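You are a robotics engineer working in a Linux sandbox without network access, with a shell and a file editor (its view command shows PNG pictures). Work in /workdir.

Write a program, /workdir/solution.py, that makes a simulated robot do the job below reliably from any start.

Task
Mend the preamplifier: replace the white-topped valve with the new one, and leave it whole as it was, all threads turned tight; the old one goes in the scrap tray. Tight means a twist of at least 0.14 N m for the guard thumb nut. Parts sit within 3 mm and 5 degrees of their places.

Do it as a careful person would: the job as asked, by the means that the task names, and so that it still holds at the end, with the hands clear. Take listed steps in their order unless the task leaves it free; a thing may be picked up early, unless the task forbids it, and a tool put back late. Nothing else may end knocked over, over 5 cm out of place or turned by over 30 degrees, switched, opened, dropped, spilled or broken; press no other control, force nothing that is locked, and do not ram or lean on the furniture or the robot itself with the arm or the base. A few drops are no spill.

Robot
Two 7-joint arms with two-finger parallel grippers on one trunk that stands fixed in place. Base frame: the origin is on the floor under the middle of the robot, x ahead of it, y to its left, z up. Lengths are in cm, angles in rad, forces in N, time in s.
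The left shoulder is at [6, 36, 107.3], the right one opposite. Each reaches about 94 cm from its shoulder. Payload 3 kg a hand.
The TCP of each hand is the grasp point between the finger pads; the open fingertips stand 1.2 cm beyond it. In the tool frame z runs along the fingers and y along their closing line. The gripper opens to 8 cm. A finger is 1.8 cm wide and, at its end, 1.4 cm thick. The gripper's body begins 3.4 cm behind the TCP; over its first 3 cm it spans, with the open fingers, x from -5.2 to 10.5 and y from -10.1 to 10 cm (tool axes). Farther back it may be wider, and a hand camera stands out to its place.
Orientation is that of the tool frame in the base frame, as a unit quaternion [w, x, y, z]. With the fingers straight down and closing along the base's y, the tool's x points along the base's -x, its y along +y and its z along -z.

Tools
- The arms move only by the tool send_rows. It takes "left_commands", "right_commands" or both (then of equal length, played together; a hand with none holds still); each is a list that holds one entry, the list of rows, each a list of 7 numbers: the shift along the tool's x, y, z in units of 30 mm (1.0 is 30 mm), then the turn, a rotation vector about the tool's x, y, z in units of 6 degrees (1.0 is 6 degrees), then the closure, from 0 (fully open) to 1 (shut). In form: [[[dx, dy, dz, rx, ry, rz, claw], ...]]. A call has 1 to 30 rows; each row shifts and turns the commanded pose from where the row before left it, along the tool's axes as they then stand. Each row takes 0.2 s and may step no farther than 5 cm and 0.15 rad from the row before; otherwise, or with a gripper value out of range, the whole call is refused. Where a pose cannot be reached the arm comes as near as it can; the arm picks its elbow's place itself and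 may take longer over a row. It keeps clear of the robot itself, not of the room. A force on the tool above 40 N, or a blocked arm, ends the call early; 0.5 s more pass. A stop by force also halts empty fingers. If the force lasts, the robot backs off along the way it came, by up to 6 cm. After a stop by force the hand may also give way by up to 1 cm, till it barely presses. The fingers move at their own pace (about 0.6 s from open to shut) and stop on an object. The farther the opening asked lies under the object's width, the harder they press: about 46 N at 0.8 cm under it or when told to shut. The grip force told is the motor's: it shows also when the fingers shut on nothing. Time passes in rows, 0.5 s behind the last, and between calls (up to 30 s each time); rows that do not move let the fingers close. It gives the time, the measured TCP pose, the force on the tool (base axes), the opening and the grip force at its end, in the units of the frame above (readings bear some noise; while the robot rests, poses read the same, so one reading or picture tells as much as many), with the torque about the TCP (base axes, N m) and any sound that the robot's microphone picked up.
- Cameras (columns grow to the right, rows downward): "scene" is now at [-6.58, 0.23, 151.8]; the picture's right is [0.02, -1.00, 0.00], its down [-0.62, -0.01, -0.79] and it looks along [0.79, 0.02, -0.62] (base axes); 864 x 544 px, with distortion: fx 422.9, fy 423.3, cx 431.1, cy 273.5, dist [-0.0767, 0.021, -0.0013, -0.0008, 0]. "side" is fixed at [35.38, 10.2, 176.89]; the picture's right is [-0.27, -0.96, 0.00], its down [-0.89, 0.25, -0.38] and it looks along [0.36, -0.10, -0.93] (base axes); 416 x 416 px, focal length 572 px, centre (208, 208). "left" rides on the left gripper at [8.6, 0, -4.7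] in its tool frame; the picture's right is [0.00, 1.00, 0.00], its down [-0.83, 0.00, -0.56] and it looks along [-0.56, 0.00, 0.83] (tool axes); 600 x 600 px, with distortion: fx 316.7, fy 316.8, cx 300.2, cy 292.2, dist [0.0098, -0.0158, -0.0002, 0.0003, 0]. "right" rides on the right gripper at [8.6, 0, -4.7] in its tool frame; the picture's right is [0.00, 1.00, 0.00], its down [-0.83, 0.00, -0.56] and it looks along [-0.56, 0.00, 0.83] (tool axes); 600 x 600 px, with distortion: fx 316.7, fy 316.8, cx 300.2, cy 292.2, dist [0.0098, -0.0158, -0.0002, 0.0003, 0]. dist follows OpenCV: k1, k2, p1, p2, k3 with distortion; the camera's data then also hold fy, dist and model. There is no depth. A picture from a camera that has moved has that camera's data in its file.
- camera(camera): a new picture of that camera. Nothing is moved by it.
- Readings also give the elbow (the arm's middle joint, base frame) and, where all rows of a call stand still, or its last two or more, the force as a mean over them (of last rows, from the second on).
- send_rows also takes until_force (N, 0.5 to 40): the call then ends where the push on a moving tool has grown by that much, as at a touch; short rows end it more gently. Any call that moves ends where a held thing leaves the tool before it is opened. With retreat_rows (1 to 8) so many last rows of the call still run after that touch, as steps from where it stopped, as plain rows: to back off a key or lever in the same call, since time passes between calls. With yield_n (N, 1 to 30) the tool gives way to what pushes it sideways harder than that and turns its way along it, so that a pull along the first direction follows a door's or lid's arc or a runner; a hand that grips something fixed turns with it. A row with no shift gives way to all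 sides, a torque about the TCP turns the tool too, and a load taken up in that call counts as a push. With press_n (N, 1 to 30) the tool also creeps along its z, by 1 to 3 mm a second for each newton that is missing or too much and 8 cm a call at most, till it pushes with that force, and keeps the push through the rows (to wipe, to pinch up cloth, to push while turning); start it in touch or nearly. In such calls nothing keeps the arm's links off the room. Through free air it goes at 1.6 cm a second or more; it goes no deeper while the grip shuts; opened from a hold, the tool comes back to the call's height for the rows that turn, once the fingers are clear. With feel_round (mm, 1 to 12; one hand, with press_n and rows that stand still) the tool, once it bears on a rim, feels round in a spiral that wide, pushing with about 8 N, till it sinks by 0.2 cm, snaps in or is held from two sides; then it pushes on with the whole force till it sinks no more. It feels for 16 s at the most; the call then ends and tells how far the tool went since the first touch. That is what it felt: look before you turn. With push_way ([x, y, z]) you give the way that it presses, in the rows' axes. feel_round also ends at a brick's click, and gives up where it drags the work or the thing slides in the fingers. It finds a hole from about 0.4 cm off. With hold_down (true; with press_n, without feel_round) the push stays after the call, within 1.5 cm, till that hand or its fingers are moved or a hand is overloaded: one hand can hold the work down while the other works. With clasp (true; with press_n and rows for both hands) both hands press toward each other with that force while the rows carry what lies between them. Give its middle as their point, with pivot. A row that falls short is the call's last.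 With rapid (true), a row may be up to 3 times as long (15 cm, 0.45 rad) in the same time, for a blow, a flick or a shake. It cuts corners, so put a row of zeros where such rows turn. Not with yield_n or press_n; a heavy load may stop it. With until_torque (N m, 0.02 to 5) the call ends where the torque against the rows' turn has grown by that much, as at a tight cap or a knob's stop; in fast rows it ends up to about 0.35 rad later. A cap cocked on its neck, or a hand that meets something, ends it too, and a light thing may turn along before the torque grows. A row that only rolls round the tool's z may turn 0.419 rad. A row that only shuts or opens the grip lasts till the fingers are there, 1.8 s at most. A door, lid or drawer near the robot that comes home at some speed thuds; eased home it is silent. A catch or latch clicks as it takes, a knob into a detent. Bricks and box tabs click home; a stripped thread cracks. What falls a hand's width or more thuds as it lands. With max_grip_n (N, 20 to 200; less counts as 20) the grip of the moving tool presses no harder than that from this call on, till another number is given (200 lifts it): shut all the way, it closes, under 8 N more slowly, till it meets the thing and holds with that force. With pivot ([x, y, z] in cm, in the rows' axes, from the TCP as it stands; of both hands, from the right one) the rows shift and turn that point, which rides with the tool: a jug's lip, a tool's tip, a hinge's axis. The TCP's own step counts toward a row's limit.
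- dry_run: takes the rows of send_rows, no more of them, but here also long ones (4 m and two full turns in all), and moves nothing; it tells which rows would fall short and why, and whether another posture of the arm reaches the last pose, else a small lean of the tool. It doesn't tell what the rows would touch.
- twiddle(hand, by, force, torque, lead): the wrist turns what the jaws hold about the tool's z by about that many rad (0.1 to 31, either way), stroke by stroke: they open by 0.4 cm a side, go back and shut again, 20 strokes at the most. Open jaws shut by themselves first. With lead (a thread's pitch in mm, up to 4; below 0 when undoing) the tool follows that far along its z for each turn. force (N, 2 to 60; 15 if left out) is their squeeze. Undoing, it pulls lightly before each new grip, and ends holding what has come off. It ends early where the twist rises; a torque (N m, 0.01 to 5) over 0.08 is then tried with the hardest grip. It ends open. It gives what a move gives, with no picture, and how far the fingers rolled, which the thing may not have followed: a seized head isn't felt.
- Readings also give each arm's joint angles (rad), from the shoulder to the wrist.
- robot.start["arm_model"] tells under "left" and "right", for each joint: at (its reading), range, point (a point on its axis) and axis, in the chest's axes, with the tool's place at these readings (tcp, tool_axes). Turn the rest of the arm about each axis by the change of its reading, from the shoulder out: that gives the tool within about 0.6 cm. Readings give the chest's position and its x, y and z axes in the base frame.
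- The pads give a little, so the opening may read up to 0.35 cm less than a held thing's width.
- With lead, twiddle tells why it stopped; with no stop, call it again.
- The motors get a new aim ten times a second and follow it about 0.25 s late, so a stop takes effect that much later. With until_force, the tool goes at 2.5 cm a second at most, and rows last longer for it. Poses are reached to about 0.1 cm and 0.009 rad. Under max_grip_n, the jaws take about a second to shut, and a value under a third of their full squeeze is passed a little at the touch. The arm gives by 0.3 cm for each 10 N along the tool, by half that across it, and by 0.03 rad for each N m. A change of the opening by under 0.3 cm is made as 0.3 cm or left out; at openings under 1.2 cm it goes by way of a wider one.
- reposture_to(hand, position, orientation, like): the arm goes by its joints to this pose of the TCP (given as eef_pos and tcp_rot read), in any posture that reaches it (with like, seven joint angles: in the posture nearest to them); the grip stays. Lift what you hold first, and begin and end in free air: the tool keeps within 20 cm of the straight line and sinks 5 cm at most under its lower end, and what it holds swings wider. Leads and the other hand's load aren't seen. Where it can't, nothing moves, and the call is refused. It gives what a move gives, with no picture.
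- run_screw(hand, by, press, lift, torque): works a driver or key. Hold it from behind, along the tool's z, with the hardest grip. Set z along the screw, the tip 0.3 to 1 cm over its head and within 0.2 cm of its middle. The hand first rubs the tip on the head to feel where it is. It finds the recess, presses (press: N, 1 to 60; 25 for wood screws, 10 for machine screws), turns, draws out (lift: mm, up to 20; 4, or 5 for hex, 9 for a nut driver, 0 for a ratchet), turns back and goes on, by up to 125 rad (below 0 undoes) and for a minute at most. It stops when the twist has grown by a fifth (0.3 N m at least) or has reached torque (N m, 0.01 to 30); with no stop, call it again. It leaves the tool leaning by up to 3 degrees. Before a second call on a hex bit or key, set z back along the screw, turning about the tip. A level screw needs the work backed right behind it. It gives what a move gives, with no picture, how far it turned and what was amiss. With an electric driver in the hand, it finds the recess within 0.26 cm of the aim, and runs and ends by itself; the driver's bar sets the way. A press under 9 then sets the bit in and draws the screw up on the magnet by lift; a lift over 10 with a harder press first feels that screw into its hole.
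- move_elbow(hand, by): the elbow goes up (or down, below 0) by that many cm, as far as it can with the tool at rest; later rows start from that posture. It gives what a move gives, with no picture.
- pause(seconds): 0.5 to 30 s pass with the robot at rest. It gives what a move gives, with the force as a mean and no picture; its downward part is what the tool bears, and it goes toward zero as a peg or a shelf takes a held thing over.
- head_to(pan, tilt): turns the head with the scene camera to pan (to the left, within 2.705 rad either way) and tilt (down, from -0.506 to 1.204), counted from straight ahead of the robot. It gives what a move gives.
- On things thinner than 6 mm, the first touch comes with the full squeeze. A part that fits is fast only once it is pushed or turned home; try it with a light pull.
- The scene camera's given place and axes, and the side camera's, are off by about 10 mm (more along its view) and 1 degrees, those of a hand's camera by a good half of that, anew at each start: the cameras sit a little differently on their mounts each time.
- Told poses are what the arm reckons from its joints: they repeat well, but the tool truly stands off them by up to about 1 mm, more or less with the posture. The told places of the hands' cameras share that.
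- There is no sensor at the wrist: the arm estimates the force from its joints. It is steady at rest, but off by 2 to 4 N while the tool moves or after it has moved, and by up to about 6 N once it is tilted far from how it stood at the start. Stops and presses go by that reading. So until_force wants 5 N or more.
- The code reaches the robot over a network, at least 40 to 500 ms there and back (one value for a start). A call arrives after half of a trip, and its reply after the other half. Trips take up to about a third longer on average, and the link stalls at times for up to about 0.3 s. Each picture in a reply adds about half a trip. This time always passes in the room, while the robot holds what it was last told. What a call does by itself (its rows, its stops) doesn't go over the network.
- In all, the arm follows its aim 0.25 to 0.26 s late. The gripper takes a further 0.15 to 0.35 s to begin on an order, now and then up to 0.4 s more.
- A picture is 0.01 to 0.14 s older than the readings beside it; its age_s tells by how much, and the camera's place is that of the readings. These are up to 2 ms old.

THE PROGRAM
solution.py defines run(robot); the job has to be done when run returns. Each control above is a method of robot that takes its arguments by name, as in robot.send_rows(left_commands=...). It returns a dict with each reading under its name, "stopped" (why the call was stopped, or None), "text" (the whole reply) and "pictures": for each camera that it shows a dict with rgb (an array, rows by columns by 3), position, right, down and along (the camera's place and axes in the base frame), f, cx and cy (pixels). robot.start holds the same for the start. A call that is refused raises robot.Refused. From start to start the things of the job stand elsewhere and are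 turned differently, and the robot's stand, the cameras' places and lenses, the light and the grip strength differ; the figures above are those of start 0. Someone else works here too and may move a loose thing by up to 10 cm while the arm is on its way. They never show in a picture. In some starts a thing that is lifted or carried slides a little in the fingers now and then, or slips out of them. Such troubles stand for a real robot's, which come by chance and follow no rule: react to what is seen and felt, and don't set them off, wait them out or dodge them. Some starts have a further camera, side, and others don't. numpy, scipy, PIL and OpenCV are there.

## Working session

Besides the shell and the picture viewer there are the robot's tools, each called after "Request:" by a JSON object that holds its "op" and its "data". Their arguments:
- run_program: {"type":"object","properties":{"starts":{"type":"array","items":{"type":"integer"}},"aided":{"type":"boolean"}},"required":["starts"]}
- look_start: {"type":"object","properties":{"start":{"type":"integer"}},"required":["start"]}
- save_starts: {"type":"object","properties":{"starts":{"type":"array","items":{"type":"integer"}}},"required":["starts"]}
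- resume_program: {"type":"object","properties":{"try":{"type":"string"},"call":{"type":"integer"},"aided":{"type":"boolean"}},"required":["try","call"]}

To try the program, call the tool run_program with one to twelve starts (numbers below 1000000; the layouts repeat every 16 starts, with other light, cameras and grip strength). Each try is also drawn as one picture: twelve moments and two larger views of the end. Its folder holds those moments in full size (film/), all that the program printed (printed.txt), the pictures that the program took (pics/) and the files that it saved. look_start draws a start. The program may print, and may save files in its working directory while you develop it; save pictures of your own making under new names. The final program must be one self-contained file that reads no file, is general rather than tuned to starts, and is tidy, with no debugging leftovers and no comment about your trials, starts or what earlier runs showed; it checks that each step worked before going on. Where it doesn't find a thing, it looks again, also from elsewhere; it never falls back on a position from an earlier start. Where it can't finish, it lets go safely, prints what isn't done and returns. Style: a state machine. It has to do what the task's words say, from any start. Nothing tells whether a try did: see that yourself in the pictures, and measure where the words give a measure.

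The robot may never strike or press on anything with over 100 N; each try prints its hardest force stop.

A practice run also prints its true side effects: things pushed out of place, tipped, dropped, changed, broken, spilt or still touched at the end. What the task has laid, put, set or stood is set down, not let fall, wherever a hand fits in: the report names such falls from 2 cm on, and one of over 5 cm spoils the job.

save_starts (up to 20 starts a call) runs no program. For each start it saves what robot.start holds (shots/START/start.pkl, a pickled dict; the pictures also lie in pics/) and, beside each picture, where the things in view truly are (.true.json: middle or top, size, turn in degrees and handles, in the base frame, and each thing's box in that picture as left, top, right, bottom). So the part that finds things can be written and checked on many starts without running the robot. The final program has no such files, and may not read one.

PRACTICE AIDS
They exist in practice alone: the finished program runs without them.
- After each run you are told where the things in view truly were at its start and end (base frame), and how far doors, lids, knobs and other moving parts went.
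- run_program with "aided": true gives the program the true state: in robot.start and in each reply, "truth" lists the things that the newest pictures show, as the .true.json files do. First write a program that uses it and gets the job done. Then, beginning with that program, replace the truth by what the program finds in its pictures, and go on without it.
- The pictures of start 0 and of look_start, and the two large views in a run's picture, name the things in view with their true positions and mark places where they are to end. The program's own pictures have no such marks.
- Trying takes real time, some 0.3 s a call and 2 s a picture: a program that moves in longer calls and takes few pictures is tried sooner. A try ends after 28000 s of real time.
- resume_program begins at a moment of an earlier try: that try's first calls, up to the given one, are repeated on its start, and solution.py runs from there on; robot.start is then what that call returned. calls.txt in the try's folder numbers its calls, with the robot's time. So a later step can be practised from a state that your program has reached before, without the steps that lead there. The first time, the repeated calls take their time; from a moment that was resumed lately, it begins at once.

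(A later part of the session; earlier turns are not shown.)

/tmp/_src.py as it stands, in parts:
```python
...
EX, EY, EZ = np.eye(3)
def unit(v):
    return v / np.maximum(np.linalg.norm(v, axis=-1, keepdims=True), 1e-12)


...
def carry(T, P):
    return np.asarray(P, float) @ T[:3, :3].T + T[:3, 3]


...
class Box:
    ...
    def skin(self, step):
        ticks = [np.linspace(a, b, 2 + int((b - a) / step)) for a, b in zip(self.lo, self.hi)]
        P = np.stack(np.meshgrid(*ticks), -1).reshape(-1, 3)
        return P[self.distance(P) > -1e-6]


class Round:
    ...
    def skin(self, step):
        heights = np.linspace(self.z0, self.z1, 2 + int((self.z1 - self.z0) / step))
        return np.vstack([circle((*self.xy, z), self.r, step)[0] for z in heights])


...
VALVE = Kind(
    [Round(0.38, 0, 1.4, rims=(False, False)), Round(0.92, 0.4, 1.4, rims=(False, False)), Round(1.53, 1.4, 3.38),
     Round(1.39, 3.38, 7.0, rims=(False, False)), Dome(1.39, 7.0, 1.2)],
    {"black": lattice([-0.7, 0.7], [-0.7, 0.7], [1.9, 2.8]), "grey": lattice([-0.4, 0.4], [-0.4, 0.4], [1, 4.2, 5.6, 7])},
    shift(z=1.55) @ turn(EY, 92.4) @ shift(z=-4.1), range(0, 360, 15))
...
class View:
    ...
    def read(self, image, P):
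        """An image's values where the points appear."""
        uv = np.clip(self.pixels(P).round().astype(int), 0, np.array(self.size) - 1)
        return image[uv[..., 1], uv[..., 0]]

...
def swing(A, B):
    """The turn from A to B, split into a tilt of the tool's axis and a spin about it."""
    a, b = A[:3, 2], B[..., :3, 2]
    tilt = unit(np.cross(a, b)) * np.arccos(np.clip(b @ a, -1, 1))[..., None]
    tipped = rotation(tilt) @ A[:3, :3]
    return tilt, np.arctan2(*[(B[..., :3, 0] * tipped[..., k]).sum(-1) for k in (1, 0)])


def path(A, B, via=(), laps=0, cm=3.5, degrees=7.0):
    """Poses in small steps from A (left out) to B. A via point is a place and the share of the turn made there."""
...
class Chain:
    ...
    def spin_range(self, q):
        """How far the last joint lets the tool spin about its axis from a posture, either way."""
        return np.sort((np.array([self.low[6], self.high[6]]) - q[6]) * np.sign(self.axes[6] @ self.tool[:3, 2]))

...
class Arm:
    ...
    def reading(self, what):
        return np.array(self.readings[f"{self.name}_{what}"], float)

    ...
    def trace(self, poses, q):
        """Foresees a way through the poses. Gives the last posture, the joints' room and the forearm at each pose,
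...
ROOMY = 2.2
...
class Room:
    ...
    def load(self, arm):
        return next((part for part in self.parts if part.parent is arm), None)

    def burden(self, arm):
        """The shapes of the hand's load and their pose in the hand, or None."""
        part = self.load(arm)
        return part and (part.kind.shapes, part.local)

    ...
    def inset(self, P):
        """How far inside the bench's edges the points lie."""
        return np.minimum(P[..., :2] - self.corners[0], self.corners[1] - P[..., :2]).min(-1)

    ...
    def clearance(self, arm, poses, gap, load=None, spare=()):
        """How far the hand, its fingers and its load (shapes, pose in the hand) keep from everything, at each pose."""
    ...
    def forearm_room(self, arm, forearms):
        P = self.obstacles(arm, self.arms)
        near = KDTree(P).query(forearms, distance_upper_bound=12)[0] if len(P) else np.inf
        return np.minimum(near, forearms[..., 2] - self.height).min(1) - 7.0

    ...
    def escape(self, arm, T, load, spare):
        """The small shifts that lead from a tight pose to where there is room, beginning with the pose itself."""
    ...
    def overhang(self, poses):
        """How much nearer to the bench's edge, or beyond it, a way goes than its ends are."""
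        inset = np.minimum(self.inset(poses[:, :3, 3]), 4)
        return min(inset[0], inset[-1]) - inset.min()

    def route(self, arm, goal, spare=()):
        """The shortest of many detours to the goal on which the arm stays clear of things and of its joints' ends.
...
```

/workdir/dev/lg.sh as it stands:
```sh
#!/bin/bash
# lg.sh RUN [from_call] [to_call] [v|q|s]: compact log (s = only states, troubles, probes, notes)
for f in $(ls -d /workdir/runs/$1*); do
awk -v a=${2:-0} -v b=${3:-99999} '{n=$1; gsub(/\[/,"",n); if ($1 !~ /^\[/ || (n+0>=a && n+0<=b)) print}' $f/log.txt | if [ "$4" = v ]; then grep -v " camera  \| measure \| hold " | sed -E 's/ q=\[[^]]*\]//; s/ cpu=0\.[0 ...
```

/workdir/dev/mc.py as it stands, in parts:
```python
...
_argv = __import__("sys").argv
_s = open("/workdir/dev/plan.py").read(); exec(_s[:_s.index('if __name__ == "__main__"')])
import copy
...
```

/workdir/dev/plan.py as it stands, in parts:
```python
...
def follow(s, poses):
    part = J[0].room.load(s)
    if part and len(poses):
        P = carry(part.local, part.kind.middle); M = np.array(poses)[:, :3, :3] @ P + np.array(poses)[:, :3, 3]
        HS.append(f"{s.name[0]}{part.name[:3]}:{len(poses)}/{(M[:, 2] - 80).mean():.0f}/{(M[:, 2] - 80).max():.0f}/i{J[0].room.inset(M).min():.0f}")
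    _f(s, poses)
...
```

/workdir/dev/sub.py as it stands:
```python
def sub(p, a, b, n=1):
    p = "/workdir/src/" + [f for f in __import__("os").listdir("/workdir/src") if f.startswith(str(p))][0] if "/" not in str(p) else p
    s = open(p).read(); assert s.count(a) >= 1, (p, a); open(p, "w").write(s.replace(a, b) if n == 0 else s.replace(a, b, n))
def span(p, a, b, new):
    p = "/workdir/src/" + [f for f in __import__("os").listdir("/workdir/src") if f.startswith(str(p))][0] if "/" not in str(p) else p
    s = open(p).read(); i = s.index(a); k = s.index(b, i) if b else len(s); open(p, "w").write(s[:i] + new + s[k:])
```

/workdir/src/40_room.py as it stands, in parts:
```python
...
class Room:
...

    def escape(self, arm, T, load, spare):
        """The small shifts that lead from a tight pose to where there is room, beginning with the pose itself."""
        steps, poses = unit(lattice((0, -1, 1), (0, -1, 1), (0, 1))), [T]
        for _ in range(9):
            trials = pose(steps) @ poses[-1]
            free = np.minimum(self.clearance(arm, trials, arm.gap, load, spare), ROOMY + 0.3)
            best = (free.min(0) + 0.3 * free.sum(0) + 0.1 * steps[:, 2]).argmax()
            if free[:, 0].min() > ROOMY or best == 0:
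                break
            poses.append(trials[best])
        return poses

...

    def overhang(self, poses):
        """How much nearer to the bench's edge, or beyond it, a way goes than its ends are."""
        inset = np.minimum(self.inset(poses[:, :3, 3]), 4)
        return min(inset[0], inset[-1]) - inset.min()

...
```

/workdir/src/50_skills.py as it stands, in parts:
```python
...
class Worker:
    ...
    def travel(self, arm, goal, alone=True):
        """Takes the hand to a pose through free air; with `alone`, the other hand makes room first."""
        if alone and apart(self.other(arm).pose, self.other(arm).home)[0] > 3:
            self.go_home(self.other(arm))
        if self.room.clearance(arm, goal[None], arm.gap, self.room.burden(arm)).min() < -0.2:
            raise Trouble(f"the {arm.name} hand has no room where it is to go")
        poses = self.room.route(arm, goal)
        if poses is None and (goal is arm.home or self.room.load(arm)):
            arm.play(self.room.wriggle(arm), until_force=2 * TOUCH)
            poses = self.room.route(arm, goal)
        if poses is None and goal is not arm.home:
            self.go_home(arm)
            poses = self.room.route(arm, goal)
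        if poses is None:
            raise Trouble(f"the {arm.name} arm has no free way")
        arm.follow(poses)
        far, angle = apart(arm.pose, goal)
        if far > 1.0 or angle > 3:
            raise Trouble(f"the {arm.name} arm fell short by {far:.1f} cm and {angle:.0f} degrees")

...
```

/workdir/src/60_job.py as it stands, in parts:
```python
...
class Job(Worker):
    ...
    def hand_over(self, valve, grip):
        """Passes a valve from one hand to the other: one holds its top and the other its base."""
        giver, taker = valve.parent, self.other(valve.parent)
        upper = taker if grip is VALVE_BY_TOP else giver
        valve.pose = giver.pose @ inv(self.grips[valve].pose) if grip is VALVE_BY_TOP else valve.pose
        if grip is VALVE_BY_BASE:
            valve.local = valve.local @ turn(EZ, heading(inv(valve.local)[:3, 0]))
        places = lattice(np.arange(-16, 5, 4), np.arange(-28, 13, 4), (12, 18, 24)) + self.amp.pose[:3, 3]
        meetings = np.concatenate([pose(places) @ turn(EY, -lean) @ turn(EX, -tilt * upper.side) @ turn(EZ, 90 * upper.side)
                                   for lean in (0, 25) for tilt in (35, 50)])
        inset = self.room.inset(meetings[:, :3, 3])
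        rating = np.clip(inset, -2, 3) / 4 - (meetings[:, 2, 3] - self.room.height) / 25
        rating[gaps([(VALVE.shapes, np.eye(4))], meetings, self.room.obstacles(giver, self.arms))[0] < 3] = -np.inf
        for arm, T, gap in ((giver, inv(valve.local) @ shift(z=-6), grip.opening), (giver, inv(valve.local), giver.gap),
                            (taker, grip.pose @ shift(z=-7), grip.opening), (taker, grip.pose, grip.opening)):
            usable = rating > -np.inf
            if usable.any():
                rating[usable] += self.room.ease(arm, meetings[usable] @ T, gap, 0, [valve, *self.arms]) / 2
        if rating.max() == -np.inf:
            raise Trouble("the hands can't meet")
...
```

```bash
cd /workdir && cp -r src /tmp/src_039 && grep -n "route(\|escape(\|overhang" src/*.py dev/*.py | grep -v "^dev/x\|^dev/lib0" && python3 - <<'E'
exec(open('dev/sub.py').read())
span(40, "    def overhang(self, poses):", None, '''
class Trip:
    """The ways from where a hand is to a goal. Each is given by its via points and the full turns that it adds."""

    def __init__(self, room, arm, goal):
        self.room, self.arm, self.load = room, arm, room.burden(arm)
        (*self.way_out, self.start), (*self.way_in, self.goal) = (room.escape(arm, T) for T in (arm.pose, goal))
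        self.ends = room.clearance(arm, np.array([self.start, self.goal]), arm.gap, self.load)

    def detours(self):
        a, b, spin = self.start[:3, 3], self.goal[:3, 3], swing(self.start, self.goal)[1]
        least, most = self.arm.chain.spin_range(self.arm.reading("joint angles"))
        laps = [n for n in (-1, 0, 1) if least - 1.2 < spin + 2 * np.pi * n < most + 1.2]
        vias = [[]]
        for up, back in itertools.product((0, 3, 7, 12, 18, 26), (0, 5, 12, 22)):
            c, d = (np.r_[p[:2] + back * unit(self.arm.shoulder[:2] - p[:2]), min(max(a[2], b[2]) + up, 126)] for p in (a, b))
            vias += [[(c, 0), (d, 1)], [(c, 0), (c, 1), (d, 1)], [(c, 0), (d, 0), (d, 1)], [((c + d) / 2, 0.5)]]
            if back:
                vias.append([(a + 4 * EZ, 0), (c, 0), (d, 1), (b + 4 * EZ, 1)])
        return list(itertools.product(vias, laps))

    def legs(self, way):
        return path(self.start, self.goal, *way)

    def cost(self, way):
        """The length of a way. With a load, each step counts by how far that could fall, and how near the bench's edge."""
        poses = np.concatenate([self.start[None], *self.legs(way)])
        if not self.load:
            return len(poses)
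        part = self.room.load(self.arm)
        P = poses[:, :3, :3] @ carry(part.local, part.kind.middle) + poses[:, :3, 3]
        steps = np.linalg.norm(np.diff(poses[:, :3] * (10, 10, 10, 1), axis=0), axis=(1, 2)) + 0.3
        risk = (1 + ((P[:, 2] - self.room.height) / 9) ** 3) * (1 + np.clip(8 - self.room.inset(P), 0, 10) ** 2 / 12)
        return steps @ (risk[1:] + risk[:-1])

    def margin(self, way):
        """The least room along a way. Next to a tight end, as much as there is at that end counts as plenty."""
        legs = self.legs(way)
        free = self.room.clearance(self.arm, np.concatenate(legs), self.arm.gap, self.load)
        for end, leg in zip(self.ends.T, (free[:, :len(legs[0])], free[:, -len(legs[-1]):])):
            leg[leg >= end[:, None] - 0.25] = np.inf
        return free.min()

    def poses(self, way):
        return [*self.way_out, self.start, *np.concatenate(self.legs(way)), *self.way_in[::-1]][1:]

    def suits_arm(self, way):
        _, room, forearms, _ = self.arm.trace(self.poses(way), self.arm.reading("joint angles"))
        least = np.where(np.arange(len(room)) < 8, np.clip(room[0] - 0.02, 0, 0.07), 0.07)
        return (room >= least).all() and self.room.forearm_room(self.arm, forearms).min() > 0

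    def improve(self, way, wanted):
        """Adds, moves and merges via points for as long as that lowers the cost and keeps the wanted room."""
        dice, (via, laps), cost = self.room.dice, way, self.cost(way)
        for scatter in np.geomspace(6, 1, 400):
            points = np.array([np.r_[p, share] for p, share in [(self.start[:3, 3], 0), *via, (self.goal[:3, 3], 1)]])
            first = dice.integers(len(via) + 1)
            last = min(first + dice.choice((1, 2, 2, 3)), len(via) + 1)
            near = first + 1 if last - first == 2 and dice.uniform() < 0.7 else dice.uniform(first, last)
            new = [np.interp(near, range(len(points)), column) for column in points.T] + dice.normal(0, scatter, 4) * (0.7, 0.7, 1, 0.03)
            trial = [*via[:first], (new[:3], np.clip(new[3], *points[[first, last], 3])), *via[last - 1:]], laps
            if self.cost(trial) < 0.995 * cost and self.margin(trial) >= wanted and self.suits_arm(trial):
                via, cost = trial[0], self.cost(trial)
        return via, laps

    def plan(self):
        """The poses of the best way on which the arm stays clear of things and of its joints' ends, or None."""
        ways, margins = sorted(self.detours(), key=self.cost), {}
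        for wanted, (k, way) in itertools.product((ROOMY, 1.0), enumerate(ways)):
            if k not in margins:
                margins[k] = self.margin(way)
            if margins[k] >= wanted:
                if self.suits_arm(way):
                    return self.poses(self.improve(way, min(margins[k], ROOMY)) if self.load else way)
                margins[k] = -np.inf
        return None


''')
sub(40, '''    def escape(self, arm, T, load, spare):''', '''    def escape(self, arm, T):''')
sub(40, '''self.clearance(arm, trials, arm.gap, load, spare), ROOMY + 0.3)''', '''self.clearance(arm, trials, arm.gap, self.burden(arm)), ROOMY + 0.3)''')
sub(50, "self.room.route(arm, goal)", "Trip(self.room, arm, goal).plan()", 0)
sub(60, "np.arange(-28, 13, 4), (12, 18, 24))", "np.arange(-32, 13, 4), (4, 6, 9, 12, 18, 24))")
sub(60, "np.arange(-16, 5, 4)", "np.arange(-14, 7, 3)")
sub(60, "rating = np.clip(inset, -2, 3) / 4 - (meetings[:, 2, 3] - self.room.height) / 25", "rating = np.clip(inset, -2, 7) / 6 - (meetings[:, 2, 3] - self.room.height) / 8")
E
export OMP_NUM_THREADS=1; (H=1 python3 dev/plan.py "range(8)" > /tmp/p0.txt &  H=1 python3 dev/plan.py "range(8,16)" > /tmp/p1.txt; wait); cat /tmp/p0.txt /tmp/p1.txt | cut -c1-300
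```

```text
src/40_room.py:146:    def escape(self, arm, T, load, spare):
src/40_room.py:172:    def overhang(self, poses):
src/40_room.py:177:    def route(self, arm, goal, spare=()):
src/40_room.py:183:        (*out, start), (*back_in, goal) = (self.escape(arm, T, load, spare) for T in (arm.pose, goal))
src/40_room.py:196:                      key=lambda legs: sum(map(len, legs)) + (5 * self.overhang(np.concatenate(legs)) if load else 0))
src/50_skills.py:96:        poses = self.room.route(arm, goal)
src/50_skills.py:99:            poses = self.room.route(arm, goal)
src/50_skills.py:102:            poses = self.room.route(arm, goal)
    lnew:42/8/9/i6 llef:18/12/19/i6 rrig:16/11/19/i8 lgua:22/13/19/i8 lshi:22/19/27/i6 lold:29/13/18/i8 rold:13/8/11/i8 lnew:44/11/14/i1 lshi:19/23/27/i7 lgua:19/13/19/i7 rrig:15/13/19/i8 llef:11/15/19/i8
0 cpu 17 t 326 Vh[-4,6,-1] l:new l:left@[-2,23] r:right@[0,-37] l:guard@[0,31] l:shield@[-2,39] r:old elb repost l:new l:shield Vp[-5,0,0] l:guard repost 
    lnew:26/7/9/i11 llef:13/11/19/i8 lrig:11/12/19/i6 lgua:22/15/19/i6 lshi:18/20/24/i8 lold:21/11/16/i3 rold:11/8/8/i7 lnew:31/15/21/i6 lshi:20/20/25/i8 lgua:23/16/19/i7 lrig:10/15/19/i7 llef:13/12/19/i8
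1 cpu 15 t 300 Vh[-5,9,0] l:new l:left@[0,27] l:right@[-2,-19] l:guard@[-2,41] l:shield@[4,-15] repost r:old elb l:new l:shield Vp[-5,0,0] l:guard repost 
    lnew:8/5/6/i9 lnew:28/6/9/i7 llef:30/15/19/i6 rrig:19/10/19/i8 lgua:22/15/19/i6 lshi:20/23/27/i7 lold:31/15/17/i2 rold:11/7/8/i6 lnew:11/13/16/i2 lshi:20/21/29/i8 lgua:20/15/19/i7 rrig:20/11/19/i8 llef:16/12/19/i7
2 cpu 23 t 350 l:new@[1,28] Vh[-4,6,0] l:new l:left@[-2,34] r:right@[6,-42] l:guard@[0,44] l:shield@[0,28] r:old elb l:new l:shield Vp[-5,0,0] l:guard 
    lnew:24/6/8/i7 llef:13/14/19/i6 lrig:18/13/19/i6 lgua:21/13/19/i7 lshi:13/22/29/i6 lold:28/15/19/i9 rold:15/8/13/i10 lnew:15/13/16/i8 lshi:14/23/29/i8 lgua:22/11/19/i7 lrig:16/14/19/i7 llef:11/13/19/i8
3 cpu 15 t 305 elb Vh[-8,3,0] l:new l:left@[-2,21] l:right@[-2,27] l:guard@[0,35] l:shield@[-2,-15] r:old elb repost l:new l:shield Vp[-5,0,0] l:guard 
    lnew:25/7/9/i10 llef:18/13/19/i6 rrig:16/11/19/i8 lgua:20/14/19/i8 lshi:19/22/27/i8 lold:31/14/15/i4 rold:14/8/10/i8 lnew:19/12/18/i3 lshi:20/22/29/i8 lgua:18/15/19/i7 rrig:14/13/19/i8 llef:12/14/19/i7
4 cpu 17 t 320 elb Vh[-4,6,0] l:new l:left@[-2,22] r:right@[0,-36] l:guard@[0,30] l:shield@[4,22] r:old elb l:new l:shield Vp[-5,0,0] l:guard repost 
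    lnew:43/5/6/i5 lnew:24/7/9/i9 llef:14/11/19/i8 lrig:10/13/19/i6 lgua:21/12/19/i7 lshi:15/21/27/i8 lold:36/9/13/i2 rold:14/7/8/i6 lnew:26/11/15/i2 lshi:14/20/25/i8 lgua:28/14/19/i7 rrig:10/15/19/i7 llef:13/14/19/i8
5 cpu 18 t 333 l:new@[3,24] Vh[0,0,3] l:new l:left@[0,28] l:right@[-2,-16] l:guard@[0,44] l:shield@[6,22] elb repost r:old repost l:new l:shield Vp[-5,0,0] l:guard 
    rnew:24/15/19/i9 rnew:19/6/8/i5 lnew:26/7/9/i-6 llef:12/12/19/i7 lrig:13/12/19/i7 lgua:20/14/19/i7 lshi:13/22/30/i6 lold:19/13/17/i9 rold:15/9/11/i12 lnew:26/13/19/i4 lshi:13/24/29/i7 lgua:24/13/19/i7 rrig:12/15/19/i8 llef:12/15/19/i8
6 cpu 22 t 338 r:new@[2,-21] elb repost l:new l:left@[-2,27] l:right@[-2,-21] l:guard@[0,35] l:shield@[-2,-15] r:old elb repost l:new l:shield Vp[-5,0,0] l:guard 
    lnew:30/9/11/i-2 llef:12/12/19/i8 lrig:11/12/19/i6 lgua:22/13/19/i8 lshi:18/19/24/i8 lold:19/14/18/i3 rold:11/7/8/i7 lnew:26/11/16/i7 lshi:18/20/25/i8 lgua:23/13/19/i8 rrig:10/15/19/i7 llef:11/15/19/i8
7 cpu 22 t 305 Vh[-5,7,0] l:new l:left@[0,23] l:right@[-2,-19] l:guard@[2,31] l:shield@[4,-15] repost r:old elb l:new l:shield Vp[-5,0,0] l:guard 
    lnew:47/5/7/i4 lnew:25/7/9/i8 llef:13/11/19/i8 lrig:9/12/19/i6 lgua:19/12/19/i7 lshi:15/21/27/i6 lold:20/11/13/i2 rold:12/7/10/i8 lnew:15/12/14/i2 lshi:16/19/25/i7 lgua:20/13/19/i6 lrig:11/14/19/i7 llef:14/13/19/i7
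8 cpu 16 t 322 l:new@[1,24] Vh[-6,3,-1] l:new l:left@[0,28] l:right@[-2,-18] l:guard@[0,36] l:shield@[-2,22] repost r:old elb repost l:new l:shield Vp[-5,0,0] l:guard 
    lnew:7/5/6/i8 lnew:59/8/10/i6 llef:15/12/19/i6 rrig:15/11/19/i8 lgua:20/12/19/i7 lshi:21/17/24/i8 lold:31/12/18/i2 rold:15/7/8/i6 lnew:23/14/17/i3 lshi:21/19/25/i8 lgua:18/13/19/i7 rrig:17/12/19/i8 llef:11/15/19/i8
9 cpu 22 t 347 l:new@[0,26] elb Vh[-6,8,0] l:new l:left@[0,26] r:right@[8,-38] l:guard@[0,34] l:shield@[6,22] r:old elb l:new l:shield Vp[-5,0,0] l:guard repost 
    lnew:6/5/6/i5 lnew:23/7/9/i8 llef:12/13/19/i8 lrig:28/11/19/i6 lgua:21/14/19/i8 lshi:21/19/28/i6 lold:21/15/21/i3 rold:14/7/9/i8 lnew:24/12/18/i4 lshi:22/20/25/i7 lgua:25/14/19/i8 rrig:10/15/19/i7 llef:11/15/19/i8
10 cpu 19 t 331 l:new@[1,23] elb Vh[-4,6,0] l:new l:left@[0,25] l:right@[-2,-17] l:guard@[0,33] l:shield@[-2,43] r:old elb repost l:new l:shield Vp[-5,0,0] l:guard 
    lnew:7/5/6/i6 lnew:25/7/9/i9 llef:11/13/19/i6 lrig:13/11/19/i6 lgua:22/13/19/i7 lshi:13/22/30/i6 lold:24/15/22/i8 rold:12/7/9/i11 lnew:17/13/18/i4 lshi:13/23/30/i7 lgua:23/12/19/i8 lrig:12/15/19/i7 llef:12/13/19/i7
11 cpu 30 t 312 l:new@[1,25] l:new WRIGGLE l:left@[-2,23] l:right@[-2,-21] l:guard@[2,31] l:shield@[-2,-15] repost r:old elb l:new l:shield Vp[-5,0,0] l:guard 
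      1x Trying to undo the thumb nuts: the left arm has no free way
    lnew:25/7/9/i8 llef:14/12/19/i6 lrig:24/13/19/i6 lgua:29/12/19/i5 lshi:19/20/27/i7 lold:22/11/14/i2 rold:11/7/8/i6 lnew:11/12/13/i2 lshi:20/20/27/i7 lgua:28/10/19/i4 lrig:17/16/19/i7 llef:11/15/19/i7
12 cpu 16 t 306 l:new l:left@[-2,24] l:right@[-2,30] l:guard@[2,48] l:shield@[-2,38] repost r:old elb elb l:new l:shield Vp[-5,0,0] l:guard 
    lnew:60/9/11/i1 llef:13/12/19/i5 lrig:12/12/19/i7 lgua:23/14/19/i7 lshi:15/21/26/i7 lold:17/16/18/i2 rold:11/8/10/i11 lnew:22/15/25/i6 lshi:14/24/29/i7 lgua:26/11/19/i7 lrig:10/15/19/i7 llef:13/14/19/i7
13 cpu 18 t 298 Vh[-7,7,-1] l:new l:left@[-2,28] l:right@[-2,-20] l:guard@[0,36] l:shield@[-2,-14] r:old elb nogaze130 l:new l:shield Vp[-5,0,0] l:guard 
    lnew:25/6/9/i6 llef:15/11/19/i8 lrig:17/12/19/i6 lgua:23/15/19/i6 lshi:16/21/28/i6 lold:20/12/14/i1 rold:13/8/11/i8 lnew:26/11/14/i3 lshi:14/20/25/i8 lgua:24/15/19/i6 lrig:17/15/19/i7 llef:12/15/19/i8
14 cpu 15 t 297 elb Vh[-3,7,0] l:new l:left@[0,29] l:right@[-2,35] l:guard@[0,43] l:shield@[-2,23] r:old repost l:new l:shield Vp[-5,0,0] l:guard 
    lnew:9/6/6/i9 lnew:20/7/8/i7 llef:41/12/19/i7 rrig:16/11/19/i8 lgua:18/13/19/i8 lshi:23/20/27/i6 lold:23/13/15/i2 rold:12/8/8/i6 lnew:31/11/12/i3 lshi:22/19/27/i6 lgua:24/15/19/i6 rrig:18/12/19/i8 llef:13/14/19/i8
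15 cpu 19 t 352 l:new@[0,30] Vh[-4,9,0] l:new l:left@[0,28] elb r:right@[6,-36] l:guard@[0,36] l:shield@[-2,46] r:old elb l:new l:shield Vp[-5,0,0] l:guard repost 
```

```bash
cd /workdir && python3 - <<'E'
exec(open('dev/sub.py').read())
span(40, "        P = poses[:, :3, :3] @ carry(part.local, part.kind.middle)", "        return steps @", '''        P = poses[:, :3, :3] @ carry(part.local, part.kind.skin.mean(0)) + poses[:, :3, 3]
        steps = np.linalg.norm(np.diff(poses[:, :3] * (10, 10, 10, 1), axis=0), axis=(1, 2)) + 0.3
        height, inset = np.abs(P[:, 2] - self.room.height), self.room.inset(P)
        risk = 0.03 + (height / 25) ** 4 + np.exp(-inset / (1.5 + height / 5)) + np.maximum(2 - inset, 0)
''')
sub('/workdir/dev/plan.py', 'part.kind.middle); M', 'part.kind.skin.mean(0)); M')
E
export OMP_NUM_THREADS=1; (H=1 python3 dev/plan.py "range(8)" > /tmp/p0.txt &  H=1 python3 dev/plan.py "range(8,16)" > /tmp/p1.txt; wait); cat /tmp/p0.txt /tmp/p1.txt | grep -v cpu | cut -c1-300
```

```text
    lnew:38/8/9/i6 llef:18/13/19/i6 rrig:18/10/19/i8 lgua:21/14/19/i8 lshi:22/15/23/i6 lold:31/14/17/i4 rold:15/8/11/i9 lnew:33/12/17/i3 lshi:20/15/21/i3 lgua:20/13/19/i8 rrig:18/12/19/i8 llef:15/13/19/i8
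    lnew:26/7/9/i11 llef:14/10/19/i8 lrig:14/11/19/i6 lgua:22/15/19/i6 lshi:21/14/20/i8 lold:20/12/16/i4 rold:11/8/8/i8 lnew:27/14/17/i4 lshi:21/16/21/i8 lgua:26/16/20/i3 lrig:14/14/19/i8 llef:16/11/19/i8
    lnew:9/5/6/i9 lnew:26/7/9/i7 llef:37/14/19/i6 rrig:19/9/19/i8 lgua:24/14/19/i5 lshi:21/16/24/i8 lold:33/12/16/i4 rold:11/7/8/i7 lnew:12/13/16/i3 lshi:19/16/21/i4 lgua:23/15/19/i7 rrig:19/12/19/i8 llef:17/13/19/i7
    lnew:26/7/9/i8 llef:13/11/19/i6 lrig:19/11/19/i5 lgua:25/13/19/i8 lshi:10/15/20/i2 lold:33/13/14/i3 rold:14/9/13/i11 lnew:15/13/15/i8 lshi:11/17/21/i2 lgua:22/12/19/i7 lrig:19/13/19/i8 llef:15/11/19/i8
    lnew:27/6/9/i10 llef:18/13/19/i6 rrig:17/10/19/i8 lgua:21/15/19/i8 lshi:21/17/24/i8 lold:28/14/15/i3 rold:16/7/10/i10 lnew:18/12/18/i4 lshi:24/17/24/i8 lgua:22/14/19/i8 rrig:17/11/19/i8 llef:15/14/19/i8
    lnew:40/5/6/i5 lnew:25/7/9/i9 llef:15/10/19/i8 lrig:12/12/19/i6 lgua:25/12/19/i6 lshi:16/17/24/i8 lold:37/9/17/i4 rold:13/7/8/i7 lnew:27/11/12/i4 lshi:13/16/21/i8 lgua:28/12/19/i5 rrig:12/14/19/i8 llef:13/14/19/i8
    rnew:26/15/19/i9 rnew:21/6/8/i5 lnew:27/17/25/i6 llef:13/11/19/i7 lrig:13/11/19/i7 lgua:21/12/19/i6 lshi:11/17/22/i3 lold:19/15/18/i3 rold:14/8/11/i12 lnew:24/12/17/i4 lshi:13/18/21/i3 lgua:25/11/19/i7 rrig:15/13/19/i8 llef:16/13/19/i8
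    lnew:37/13/21/i6 llef:13/11/19/i8 lrig:12/13/19/i6 lgua:23/13/19/i8 lshi:20/14/20/i8 lold:14/13/17/i4 rold:14/7/8/i8 lnew:27/13/17/i3 lshi:18/15/21/i8 lgua:26/13/19/i8 rrig:11/14/19/i8 llef:13/14/19/i8
    lnew:44/9/12/i9 lnew:25/7/9/i11 llef:13/12/19/i8 lrig:12/12/19/i6 lgua:24/12/19/i8 lshi:18/17/23/i6 lold:19/11/13/i3 rold:13/7/9/i10 lnew:13/15/17/i4 lshi:17/17/25/i8 lgua:23/15/19/i8 lrig:11/15/19/i7 llef:12/13/19/i8
    lnew:8/5/6/i8 lnew:57/11/17/i7 llef:14/12/19/i6 rrig:19/9/19/i8 lgua:25/11/19/i8 lshi:22/13/20/i8 lold:34/15/16/i2 rold:16/7/8/i7 lnew:24/12/15/i2 lshi:21/16/21/i8 lgua:19/15/19/i8 rrig:17/11/19/i8 llef:14/14/19/i8
    lnew:8/6/6/i5 lnew:24/7/9/i10 llef:14/12/19/i8 lrig:27/12/19/i6 lgua:21/13/19/i8 lshi:22/17/25/i6 lold:19/14/16/i3 rold:14/8/9/i10 lnew:19/13/17/i4 lshi:23/13/21/i3 lgua:22/13/19/i8 rrig:11/15/19/i8 llef:13/14/19/i8
    lnew:9/5/6/i6 lnew:26/7/9/i12 llef:14/12/19/i6 lrig:14/11/19/i6 lgua:27/12/19/i5 lshi:13/17/23/i3 lold:19/14/16/i10 rold:12/7/9/i11 lnew:14/14/17/i3 lshi:11/19/22/i2 lgua:29/11/19/i3 lrig:14/13/19/i8 llef:13/13/19/i8
    lnew:28/6/9/i10 llef:15/12/19/i6 lrig:24/12/19/i6 lgua:29/11/19/i5 lshi:21/16/23/i7 lold:18/11/17/i3 rold:11/7/8/i7 lnew:12/14/16/i4 lshi:22/18/23/i8 lgua:32/14/19/i5 lrig:16/16/19/i7 llef:13/14/19/i8
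    lnew:54/9/11/i3 llef:17/11/19/i6 lrig:19/10/19/i7 lgua:21/13/19/i7 lshi:11/17/22/i2 lold:16/15/18/i4 rold:13/7/9/i11 lnew:24/13/17/i4 lshi:15/17/21/i2 lgua:27/12/19/i8 lrig:10/15/19/i7 llef:14/14/19/i7
    lnew:28/6/9/i7 llef:14/11/19/i8 lrig:23/11/19/i6 lgua:23/15/19/i6 lshi:18/14/20/i6 lold:22/12/16/i4 rold:15/7/10/i8 lnew:26/11/14/i4 lshi:16/16/21/i8 lgua:23/15/19/i5 lrig:21/14/19/i7 llef:13/14/19/i8
    lnew:10/6/7/i9 lnew:22/7/8/i8 llef:41/13/19/i8 rrig:15/11/19/i8 lgua:19/13/19/i8 lshi:25/16/23/i6 lold:18/12/15/i2 rold:12/7/8/i7 lnew:31/11/12/i3 lshi:26/13/21/i3 lgua:22/15/19/i8 rrig:18/11/19/i8 llef:16/12/19/i8
```

```bash
cd /workdir && python3 - <<'E'
exec(open('dev/sub.py').read())
sub(40, "risk = 0.03 + (height / 25) ** 4 + np.exp(-inset / (1.5 + height / 5)) + np.maximum(2 - inset, 0)", "risk = 0.03 + (height / (25 if part.kind is VALVE else 34)) ** 4 + np.exp(-inset / (1.5 + height / 5)) + np.maximum(1 - inset / 4, 0)")
sub(40, "(0, 3, 7, 12, 18, 26), (0, 5, 12, 22))", "(0, 3, 7, 12, 18, 26), (0, -6, 5, 12, 22))")
sub(40, "            if back:\n", "            if back > 0:\n")
E
export OMP_NUM_THREADS=1; (H=1 python3 dev/plan.py "range(8)" > /tmp/p0.txt &  H=1 python3 dev/plan.py "range(8,16)" > /tmp/p1.txt; wait); cat /tmp/p0.txt /tmp/p1.txt | sed -E 's/^([0-9]+ cpu [0-9]+).*/\1/' | cut -c1-300
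```

```text
    lnew:38/8/9/i6 llef:23/12/19/i6 rrig:19/9/19/i8 lgua:23/14/19/i8 lshi:21/16/24/i6 lold:28/16/17/i4 rold:15/7/11/i9 lnew:32/12/16/i3 lshi:23/16/23/i8 lgua:24/14/19/i8 rrig:18/12/19/i8 llef:13/14/19/i8
0 cpu 23
    lnew:26/7/9/i11 llef:15/11/19/i8 lrig:15/11/19/i6 lgua:25/14/19/i6 lshi:22/14/20/i8 lold:21/12/17/i4 rold:12/7/8/i8 lnew:27/11/15/i8 lshi:20/15/21/i8 lgua:28/15/19/i7 lrig:11/15/19/i8 llef:16/11/19/i8
1 cpu 18
    lnew:9/5/6/i9 lnew:26/7/9/i7 llef:36/14/19/i6 rrig:17/12/19/i8 lgua:22/14/19/i6 lshi:23/16/23/i8 lold:32/13/17/i4 rold:12/7/8/i7 lnew:12/14/17/i4 lshi:22/16/24/i8 lgua:23/15/19/i5 rrig:18/11/19/i8 llef:16/13/19/i7
2 cpu 31
    lnew:27/6/9/i9 llef:13/12/19/i6 lrig:19/11/19/i5 lgua:28/12/19/i8 lshi:14/17/24/i6 lold:31/14/17/i4 rold:15/8/13/i11 lnew:12/13/17/i8 lshi:13/19/26/i8 lgua:25/14/19/i8 lrig:20/13/19/i8 llef:13/12/19/i8
3 cpu 20
    lnew:27/6/9/i10 llef:19/13/19/i6 rrig:18/10/19/i8 lgua:20/13/19/i8 lshi:22/18/24/i8 lold:28/14/15/i3 rold:14/8/10/i9 lnew:18/13/19/i4 lshi:23/18/24/i8 lgua:24/14/19/i8 rrig:17/12/19/i8 llef:13/14/19/i8
4 cpu 21
    lnew:40/5/6/i5 lnew:25/7/9/i9 llef:15/10/19/i8 lrig:11/12/19/i6 lgua:26/11/19/i7 lshi:16/14/21/i8 lold:30/10/15/i5 rold:14/7/8/i7 lnew:29/13/15/i8 lshi:14/16/21/i8 lgua:23/15/19/i7 rrig:11/15/19/i8 llef:13/14/19/i8
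5 cpu 23
    rnew:26/15/19/i9 rnew:21/6/8/i5 lnew:26/13/16/i8 llef:16/11/19/i7 lrig:13/11/19/i7 lgua:25/15/19/i6 lshi:16/17/24/i7 lold:20/15/19/i4 rold:14/8/11/i12 lnew:24/12/17/i4 lshi:13/17/21/i8 lgua:22/11/19/i6 rrig:17/12/19/i8 llef:15/13/19/i8
6 cpu 28
    lnew:37/13/21/i6 llef:13/11/19/i8 lrig:15/12/19/i6 lgua:27/14/19/i8 lshi:20/14/20/i8 lold:21/14/19/i6 rold:13/7/8/i8 lnew:26/11/16/i7 lshi:19/15/21/i8 lgua:26/13/19/i8 rrig:15/14/19/i8 llef:13/14/19/i8
7 cpu 28
    lnew:44/9/12/i9 lnew:25/7/9/i11 llef:16/11/19/i8 lrig:12/12/19/i6 lgua:25/11/19/i8 lshi:20/15/21/i6 lold:18/13/16/i3 rold:14/7/9/i10 lnew:14/15/17/i3 lshi:16/15/21/i8 lgua:26/13/19/i8 lrig:11/14/19/i8 llef:15/13/19/i8
8 cpu 21
    lnew:8/5/6/i8 lnew:57/11/17/i7 llef:14/12/19/i7 rrig:18/9/19/i8 lgua:22/12/19/i8 lshi:18/14/20/i8 lold:35/15/17/i4 rold:15/7/8/i7 lnew:19/12/17/i8 lshi:22/14/21/i8 lgua:23/15/19/i8 rrig:19/11/19/i8 llef:14/14/19/i8
9 cpu 25
    lnew:8/6/6/i5 lnew:25/7/9/i10 llef:16/12/19/i8 lrig:31/15/19/i6 lgua:25/13/19/i8 lshi:22/16/22/i6 lold:23/11/15/i8 rold:14/8/9/i10 lnew:13/14/18/i8 lshi:24/14/21/i7 lgua:23/14/19/i8 rrig:11/15/19/i8 llef:15/14/19/i8
10 cpu 24
    lnew:9/5/6/i6 lnew:26/7/9/i12 llef:13/11/19/i6 lrig:13/11/19/i6 lgua:26/11/19/i5 lshi:13/15/20/i6 lold:22/13/16/i11 rold:13/8/10/i11 lnew:14/12/18/i3 lshi:12/17/21/i8 lgua:27/14/19/i5 lrig:13/14/19/i8 llef:13/13/19/i8
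11 cpu 32
    lnew:28/6/9/i9 llef:16/12/19/i6 lrig:27/13/19/i6 lgua:28/14/19/i5 lshi:18/15/20/i7 lold:17/13/18/i4 rold:13/7/8/i7 lnew:11/14/18/i4 lshi:20/15/21/i6 lgua:30/14/19/i6 lrig:17/16/19/i7 llef:13/14/19/i8
12 cpu 21
    lnew:53/11/13/i4 llef:16/11/19/i6 lrig:17/13/19/i7 lgua:24/13/19/i6 lshi:15/14/20/i6 lold:17/15/17/i2 rold:12/8/10/i11 lnew:19/13/17/i8 lshi:14/16/21/i8 lgua:23/14/19/i8 lrig:12/15/19/i8 llef:15/14/19/i7
13 cpu 22
    lnew:30/6/9/i7 llef:14/11/19/i8 lrig:17/12/19/i6 lgua:23/14/19/i6 lshi:19/14/20/i6 lold:20/13/17/i3 rold:16/7/10/i8 lnew:28/12/17/i8 lshi:16/15/21/i8 lgua:22/16/19/i6 lrig:19/15/19/i7 llef:14/14/19/i8
14 cpu 17
    lnew:10/6/7/i9 lnew:22/7/8/i8 llef:44/13/19/i8 rrig:16/10/19/i8 lgua:25/14/19/i8 lshi:22/16/24/i6 lold:18/12/14/i3 rold:13/7/8/i7 lnew:31/11/13/i4 lshi:24/18/24/i7 lgua:24/14/19/i8 rrig:17/12/19/i8 llef:14/14/19/i8
15 cpu 25
```

```bash
cd /workdir && W=190 dev/lg.sh 039_start76 126 260 s | head -50; echo; W=190 dev/lg.sh 039_start78 140 200 s | head -20
```

```text
[129 613s] NOTE heard: thud
[129 613s] INJECT drop shield near [-0.36 6.68 27.06]
[130 615s] TROUBLE LIFT_SHIELD: injected drop
[135 622s] look_below shield -> None [([76.1, 10.0, 88.9], -87.0, 0)]
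[135 622s] seek shield False
[139 631s] seek shield False
[139 631s] seek shield False
[143 644s] seek shield False
[143 644s] seek shield True LYING_SHIELD [77.06 45.87 82.85] ERR [-3.37 35.9 -6.05] yaw 179.5/-87.0 tilt 90.0/0
[147 660s] look_below shield -> None [([76.1, 10.0, 88.9], -87.0, 0)]
[147 660s] seek shield False
[147 660s] STATE LIFT_SHIELD
[147 660s] TROUBLE LIFT_SHIELD: not to be found: the shield
[151 668s] look_below shield -> None [([76.1, 10.0, 88.9], -87.0, 0)]
[151 668s] seek shield False
[155 677s] seek shield False
[155 677s] seek shield True LYING_SHIELD [87.37 24.15 81.87] ERR [10.85 18.46 -7.03] yaw 95.5/-87.0 tilt 90.0/0
[159 689s] look_below shield -> None [([76.1, 10.0, 88.9], -87.0, 0)]
[159 689s] seek shield False
[159 689s] STATE LIFT_SHIELD
[159 689s] TROUBLE LIFT_SHIELD: not to be found: the shield
[163 697s] look_below shield -> None [([76.1, 10.0, 88.9], -87.0, 0)]
[163 697s] seek shield False
[167 706s] seek shield False
[167 706s] seek shield False
[171 720s] seek shield False
[171 720s] seek shield False
[171 720s] STATE LIFT_SHIELD
[171 720s] TROUBLE LIFT_SHIELD: not to be found: the shield
[175 737s] look_below shield -> None [([76.1, 10.0, 88.9], -87.0, 0)]
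[175 737s] seek shield False
[179 747s] seek shield False
[179 747s] seek shield False
[183 760s] seek shield False
[183 760s] seek shield False
[183 760s] STATE LIFT_SHIELD
[183 760s] TROUBLE LIFT_SHIELD: not to be found: the shield
[187 778s] look_below shield -> None [([76.1, 10.0, 88.9], -87.0, 0)]
[187 778s] seek shield False
[191 786s] seek shield False
[191 786s] seek shield False
[195 800s] seek shield False
[195 800s] seek shield False
[195 800s] STATE LIFT_SHIELD
[195 800s] TROUBLE LIFT_SHIELD: not to be found: the shield
[199 819s] look_below shield -> None [([76.1, 10.0, 88.9], -87.0, 0)]
[199 819s] seek shield False
[203 828s] seek shield False
[203 828s] seek shield False
[207 843s] seek shield False

[140 655s] NOTE heard: pop
[144 662s] NOTE heard: thud
[144 662s] INJECT drop shield near [ 2.09 11.03 36.07]
[145 664s] TROUBLE LIFT_SHIELD: injected drop
[150 671s] look_below shield -> None [([71.6, 10.3, 88.8], -63.0, 0)]
[150 671s] seek shield False
[155 687s] seek shield False
[155 687s] seek shield False
[161 709s] seek shield False
[161 709s] seek shield False
[161 709s] STATE LIFT_SHIELD
[161 709s] TROUBLE LIFT_SHIELD: not to be found: the shield
[166 732s] look_below shield -> None [([71.6, 10.3, 88.8], -63.0, 0)]
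[166 732s] seek shield False
[171 748s] seek shield False
[171 748s] seek shield False
[178 772s] seek shield False
[178 772s] seek shield False
[178 772s] STATE LIFT_SHIELD
[178 772s] TROUBLE LIFT_SHIELD: not to be found: the shield
```

```bash
cd /workdir && W=190 dev/lg.sh 039_start79 170 330 s | head -50; echo; W=190 dev/lg.sh 039_start72 186 480 s | grep -v "seek.*False" | head -70
```

```text
[173 684s] NOTE heard: thud, thud
[173 684s] INJECT drop shield near [-0.75 16.79 27.15]
[174 685s] NOTE heard: thud, thud
[174 685s] TROUBLE LIFT_SHIELD: injected drop
[179 692s] look_below shield -> None [([-11.5, 58.2, 2.0], 132.0, 90)]
[179 692s] seek shield False
[183 700s] seek shield False
[183 700s] seek shield False
[187 713s] seek shield True LYING_SHIELD [89.92 26.38 81.92] ERR [101.42 -36.15 79.92] yaw -89.9/132.0 tilt 90.0/90
[191 725s] look_below shield -> None [([-11.5, 58.2, 2.0], 132.0, 90)]
[191 725s] seek shield False
[191 725s] STATE LIFT_SHIELD
[191 725s] TROUBLE LIFT_SHIELD: not to be found: the shield
[195 733s] look_below shield -> None [([-11.5, 58.2, 2.0], 132.0, 90)]
[195 733s] seek shield False
[199 742s] seek shield False
[199 742s] seek shield False
[203 755s] seek shield False
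[203 755s] seek shield False
[203 755s] STATE LIFT_SHIELD
[203 755s] TROUBLE LIFT_SHIELD: not to be found: the shield
[207 772s] look_below shield -> None [([-11.5, 58.2, 2.0], 132.0, 90)]
[207 772s] seek shield False
[211 781s] seek shield False
[211 781s] seek shield False
[215 794s] seek shield False
[215 794s] seek shield False
[215 794s] STATE LIFT_SHIELD
[215 794s] TROUBLE LIFT_SHIELD: not to be found: the shield
[219 812s] look_below shield -> None [([-11.5, 58.2, 2.0], 132.0, 90)]
[219 812s] seek shield False
[223 821s] seek shield False
[223 821s] seek shield False
[227 834s] seek shield False
[227 834s] seek shield False
[227 834s] STATE LIFT_SHIELD
[227 834s] TROUBLE LIFT_SHIELD: not to be found: the shield
[231 852s] look_below shield -> None [([-11.5, 58.2, 2.0], 132.0, 90)]
[231 852s] seek shield False
[235 861s] seek shield False
[235 861s] seek shield False
[239 875s] seek shield False
[239 875s] seek shield False
[239 875s] STATE LIFT_SHIELD
[239 875s] TROUBLE LIFT_SHIELD: not to be found: the shield
[243 892s] look_below shield -> None [([-11.5, 58.2, 2.0], 132.0, 90)]
[243 892s] seek shield False
[247 901s] seek shield False
[247 901s] seek shield False
[251 915s] seek shield False

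[188 727s] NOTE heard: thud
[188 727s] INJECT drop old valve near [ -3.99 -25.82 18.65]
[189 728s] TROUBLE SCRAP_VALVE: injected drop
[195 741s] look_below old valve -> None [([73.9, -9.8, 81.5], -113.0, 93)]
[195 741s] NOT CONFIRMED shield
[195 741s] seek old valve True VALVE [ 77.46 -11.87 81.74] ERR [-0.02 -0.07 0.07] yaw -29.2/-113.0 tilt 92.4/93
[212 781s] look_below old valve -> None [([73.9, -9.8, 81.5], -113.0, 93)]
[212 781s] seek old valve True VALVE [ 77.45 -11.84 81.74] ERR [-0.04 -0.07 0.07] yaw -28.8/-113.0 tilt 92.4/93
[212 781s] STATE SCRAP_VALVE
[212 781s] TROUBLE SCRAP_VALVE: no grip suits the old valve
[230 823s] STATE SCRAP_VALVE
[230 823s] TROUBLE SCRAP_VALVE: no grip suits the old valve
[248 866s] STATE SCRAP_VALVE
[248 866s] TROUBLE SCRAP_VALVE: no grip suits the old valve
[267 910s] STATE SCRAP_VALVE
[267 910s] TROUBLE SCRAP_VALVE: no grip suits the old valve
[285 953s] STATE SCRAP_VALVE
[285 953s] TROUBLE SCRAP_VALVE: no grip suits the old valve
[303 996s] STATE SCRAP_VALVE
[303 996s] TROUBLE SCRAP_VALVE: no grip suits the old valve
[309 1009s] seek shield True SHIELD [ 88.64 -12.89 80.02] ERR [ 6.44 -9.39 2.45] yaw -30.0/142.0 tilt 0.0/90
[309 1009s] STATE SCRAP_VALVE
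[324 1038s] let go old valve [ 78.15 -22.85 84.1 ] None
[326 1041s] STATE SCRAP_VALVE
[328 1045s] NOT CONFIRMED shield
[328 1045s] TROUBLE SCRAP_VALVE: not where it was: the shield
[346 1089s] STATE SCRAP_VALVE
[348 1094s] tray filled True
[348 1094s] STATE FIT_VALVE
[351 1101s] stripe? cam yaw 0 None
[353 1105s] stripe? cam yaw 75 None
[355 1111s] stripe? cam yaw -75 None
[357 1114s] stripe? cam yaw -135 -142.8 facing 0.99
[359 1116s] stripe? cam yaw -157 -142.7 facing 0.99
[359 1116s] stripe True ERR [-0. 0.09 0.02] yaw -142.8/127.0 tilt 0.0/0
[370 1133s] NOTE heard: thud
[370 1133s] INJECT drop new valve near [ 3.06 14.35 23.76]
[371 1134s] TROUBLE FIT_VALVE: injected drop
[376 1143s] look_below new valve -> None [([72.3, 31.1, 81.5], -80.0, 93)]
[376 1143s] seek new valve True VALVE [76.33 30.67 81.74] ERR [-0.05 -0.07 0.07] yaw -5.1/-80.0 tilt 92.4/93
[392 1186s] look_below new valve -> None [([72.3, 31.1, 81.5], -80.0, 93)]
[392 1186s] seek new valve True VALVE [76.35 30.62 81.74] ERR [-0.02 -0.04 0.07] yaw -6.1/-80.0 tilt 92.4/93
[392 1186s] STATE FIT_VALVE
[392 1186s] STATE STAND_VALVE
[405 1210s] vantage holder [-6.45 5.69 0. ]
[410 1219s] sink new valve True off=[-0.01 0.02 0.03] yaw=-0.36
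[410 1219s] let go new valve [79.2 29.42 80.65] [79.21 29.4 80.62]
[412 1222s] STATE UNDO_NUTS
[412 1222s] STATE LIFT_PLATE
[412 1222s] STATE LIFT_SHIELD
[412 1222s] TROUBLE LIFT_SHIELD: not to be found: the shield
[429 1267s] STATE LIFT_SHIELD
[429 1267s] TROUBLE LIFT_SHIELD: not to be found: the shield
[441 1297s] seek shield True SHIELD [ 95.99 -13.6 80.02] ERR [ 13.79 -10.1 2.45] yaw -30.0/142.0 tilt 0.0/90
[441 1297s] STATE LIFT_SHIELD
[441 1297s] STATE SCRAP_VALVE
[443 1301s] tray filled True
[443 1301s] STATE FIT_VALVE
[446 1308s] stripe? cam yaw -0 24.7 facing 0.94
[448 1310s] stripe? cam yaw 25 24.0 facing 1.00
[448 1310s] stripe True ERR [-0. 0.01 0.02] yaw 24.3/-67.0 tilt 0.0/0
[462 1336s] sink new valve True off=[-0.07 -0.06 0.13] yaw=0.08
[463 1339s] NOTE heard: snap
[463 1339s] let go new valve [76.04 14.97 84.59] [76.08 15.05 84.62]
[465 1343s] STATE FIT_SHIELD
[465 1343s] DRAG shield at [ 19.95 -28.15 8.65]
[465 1343s] TROUBLE FIT_SHIELD: the shield can't be reached
[471 1358s] STATE FIT_SHIELD
[471 1358s] DRAG shield at [ 20.01 -27.85 8.65]
[471 1358s] TROUBLE FIT_SHIELD: the shield can't be reached
```

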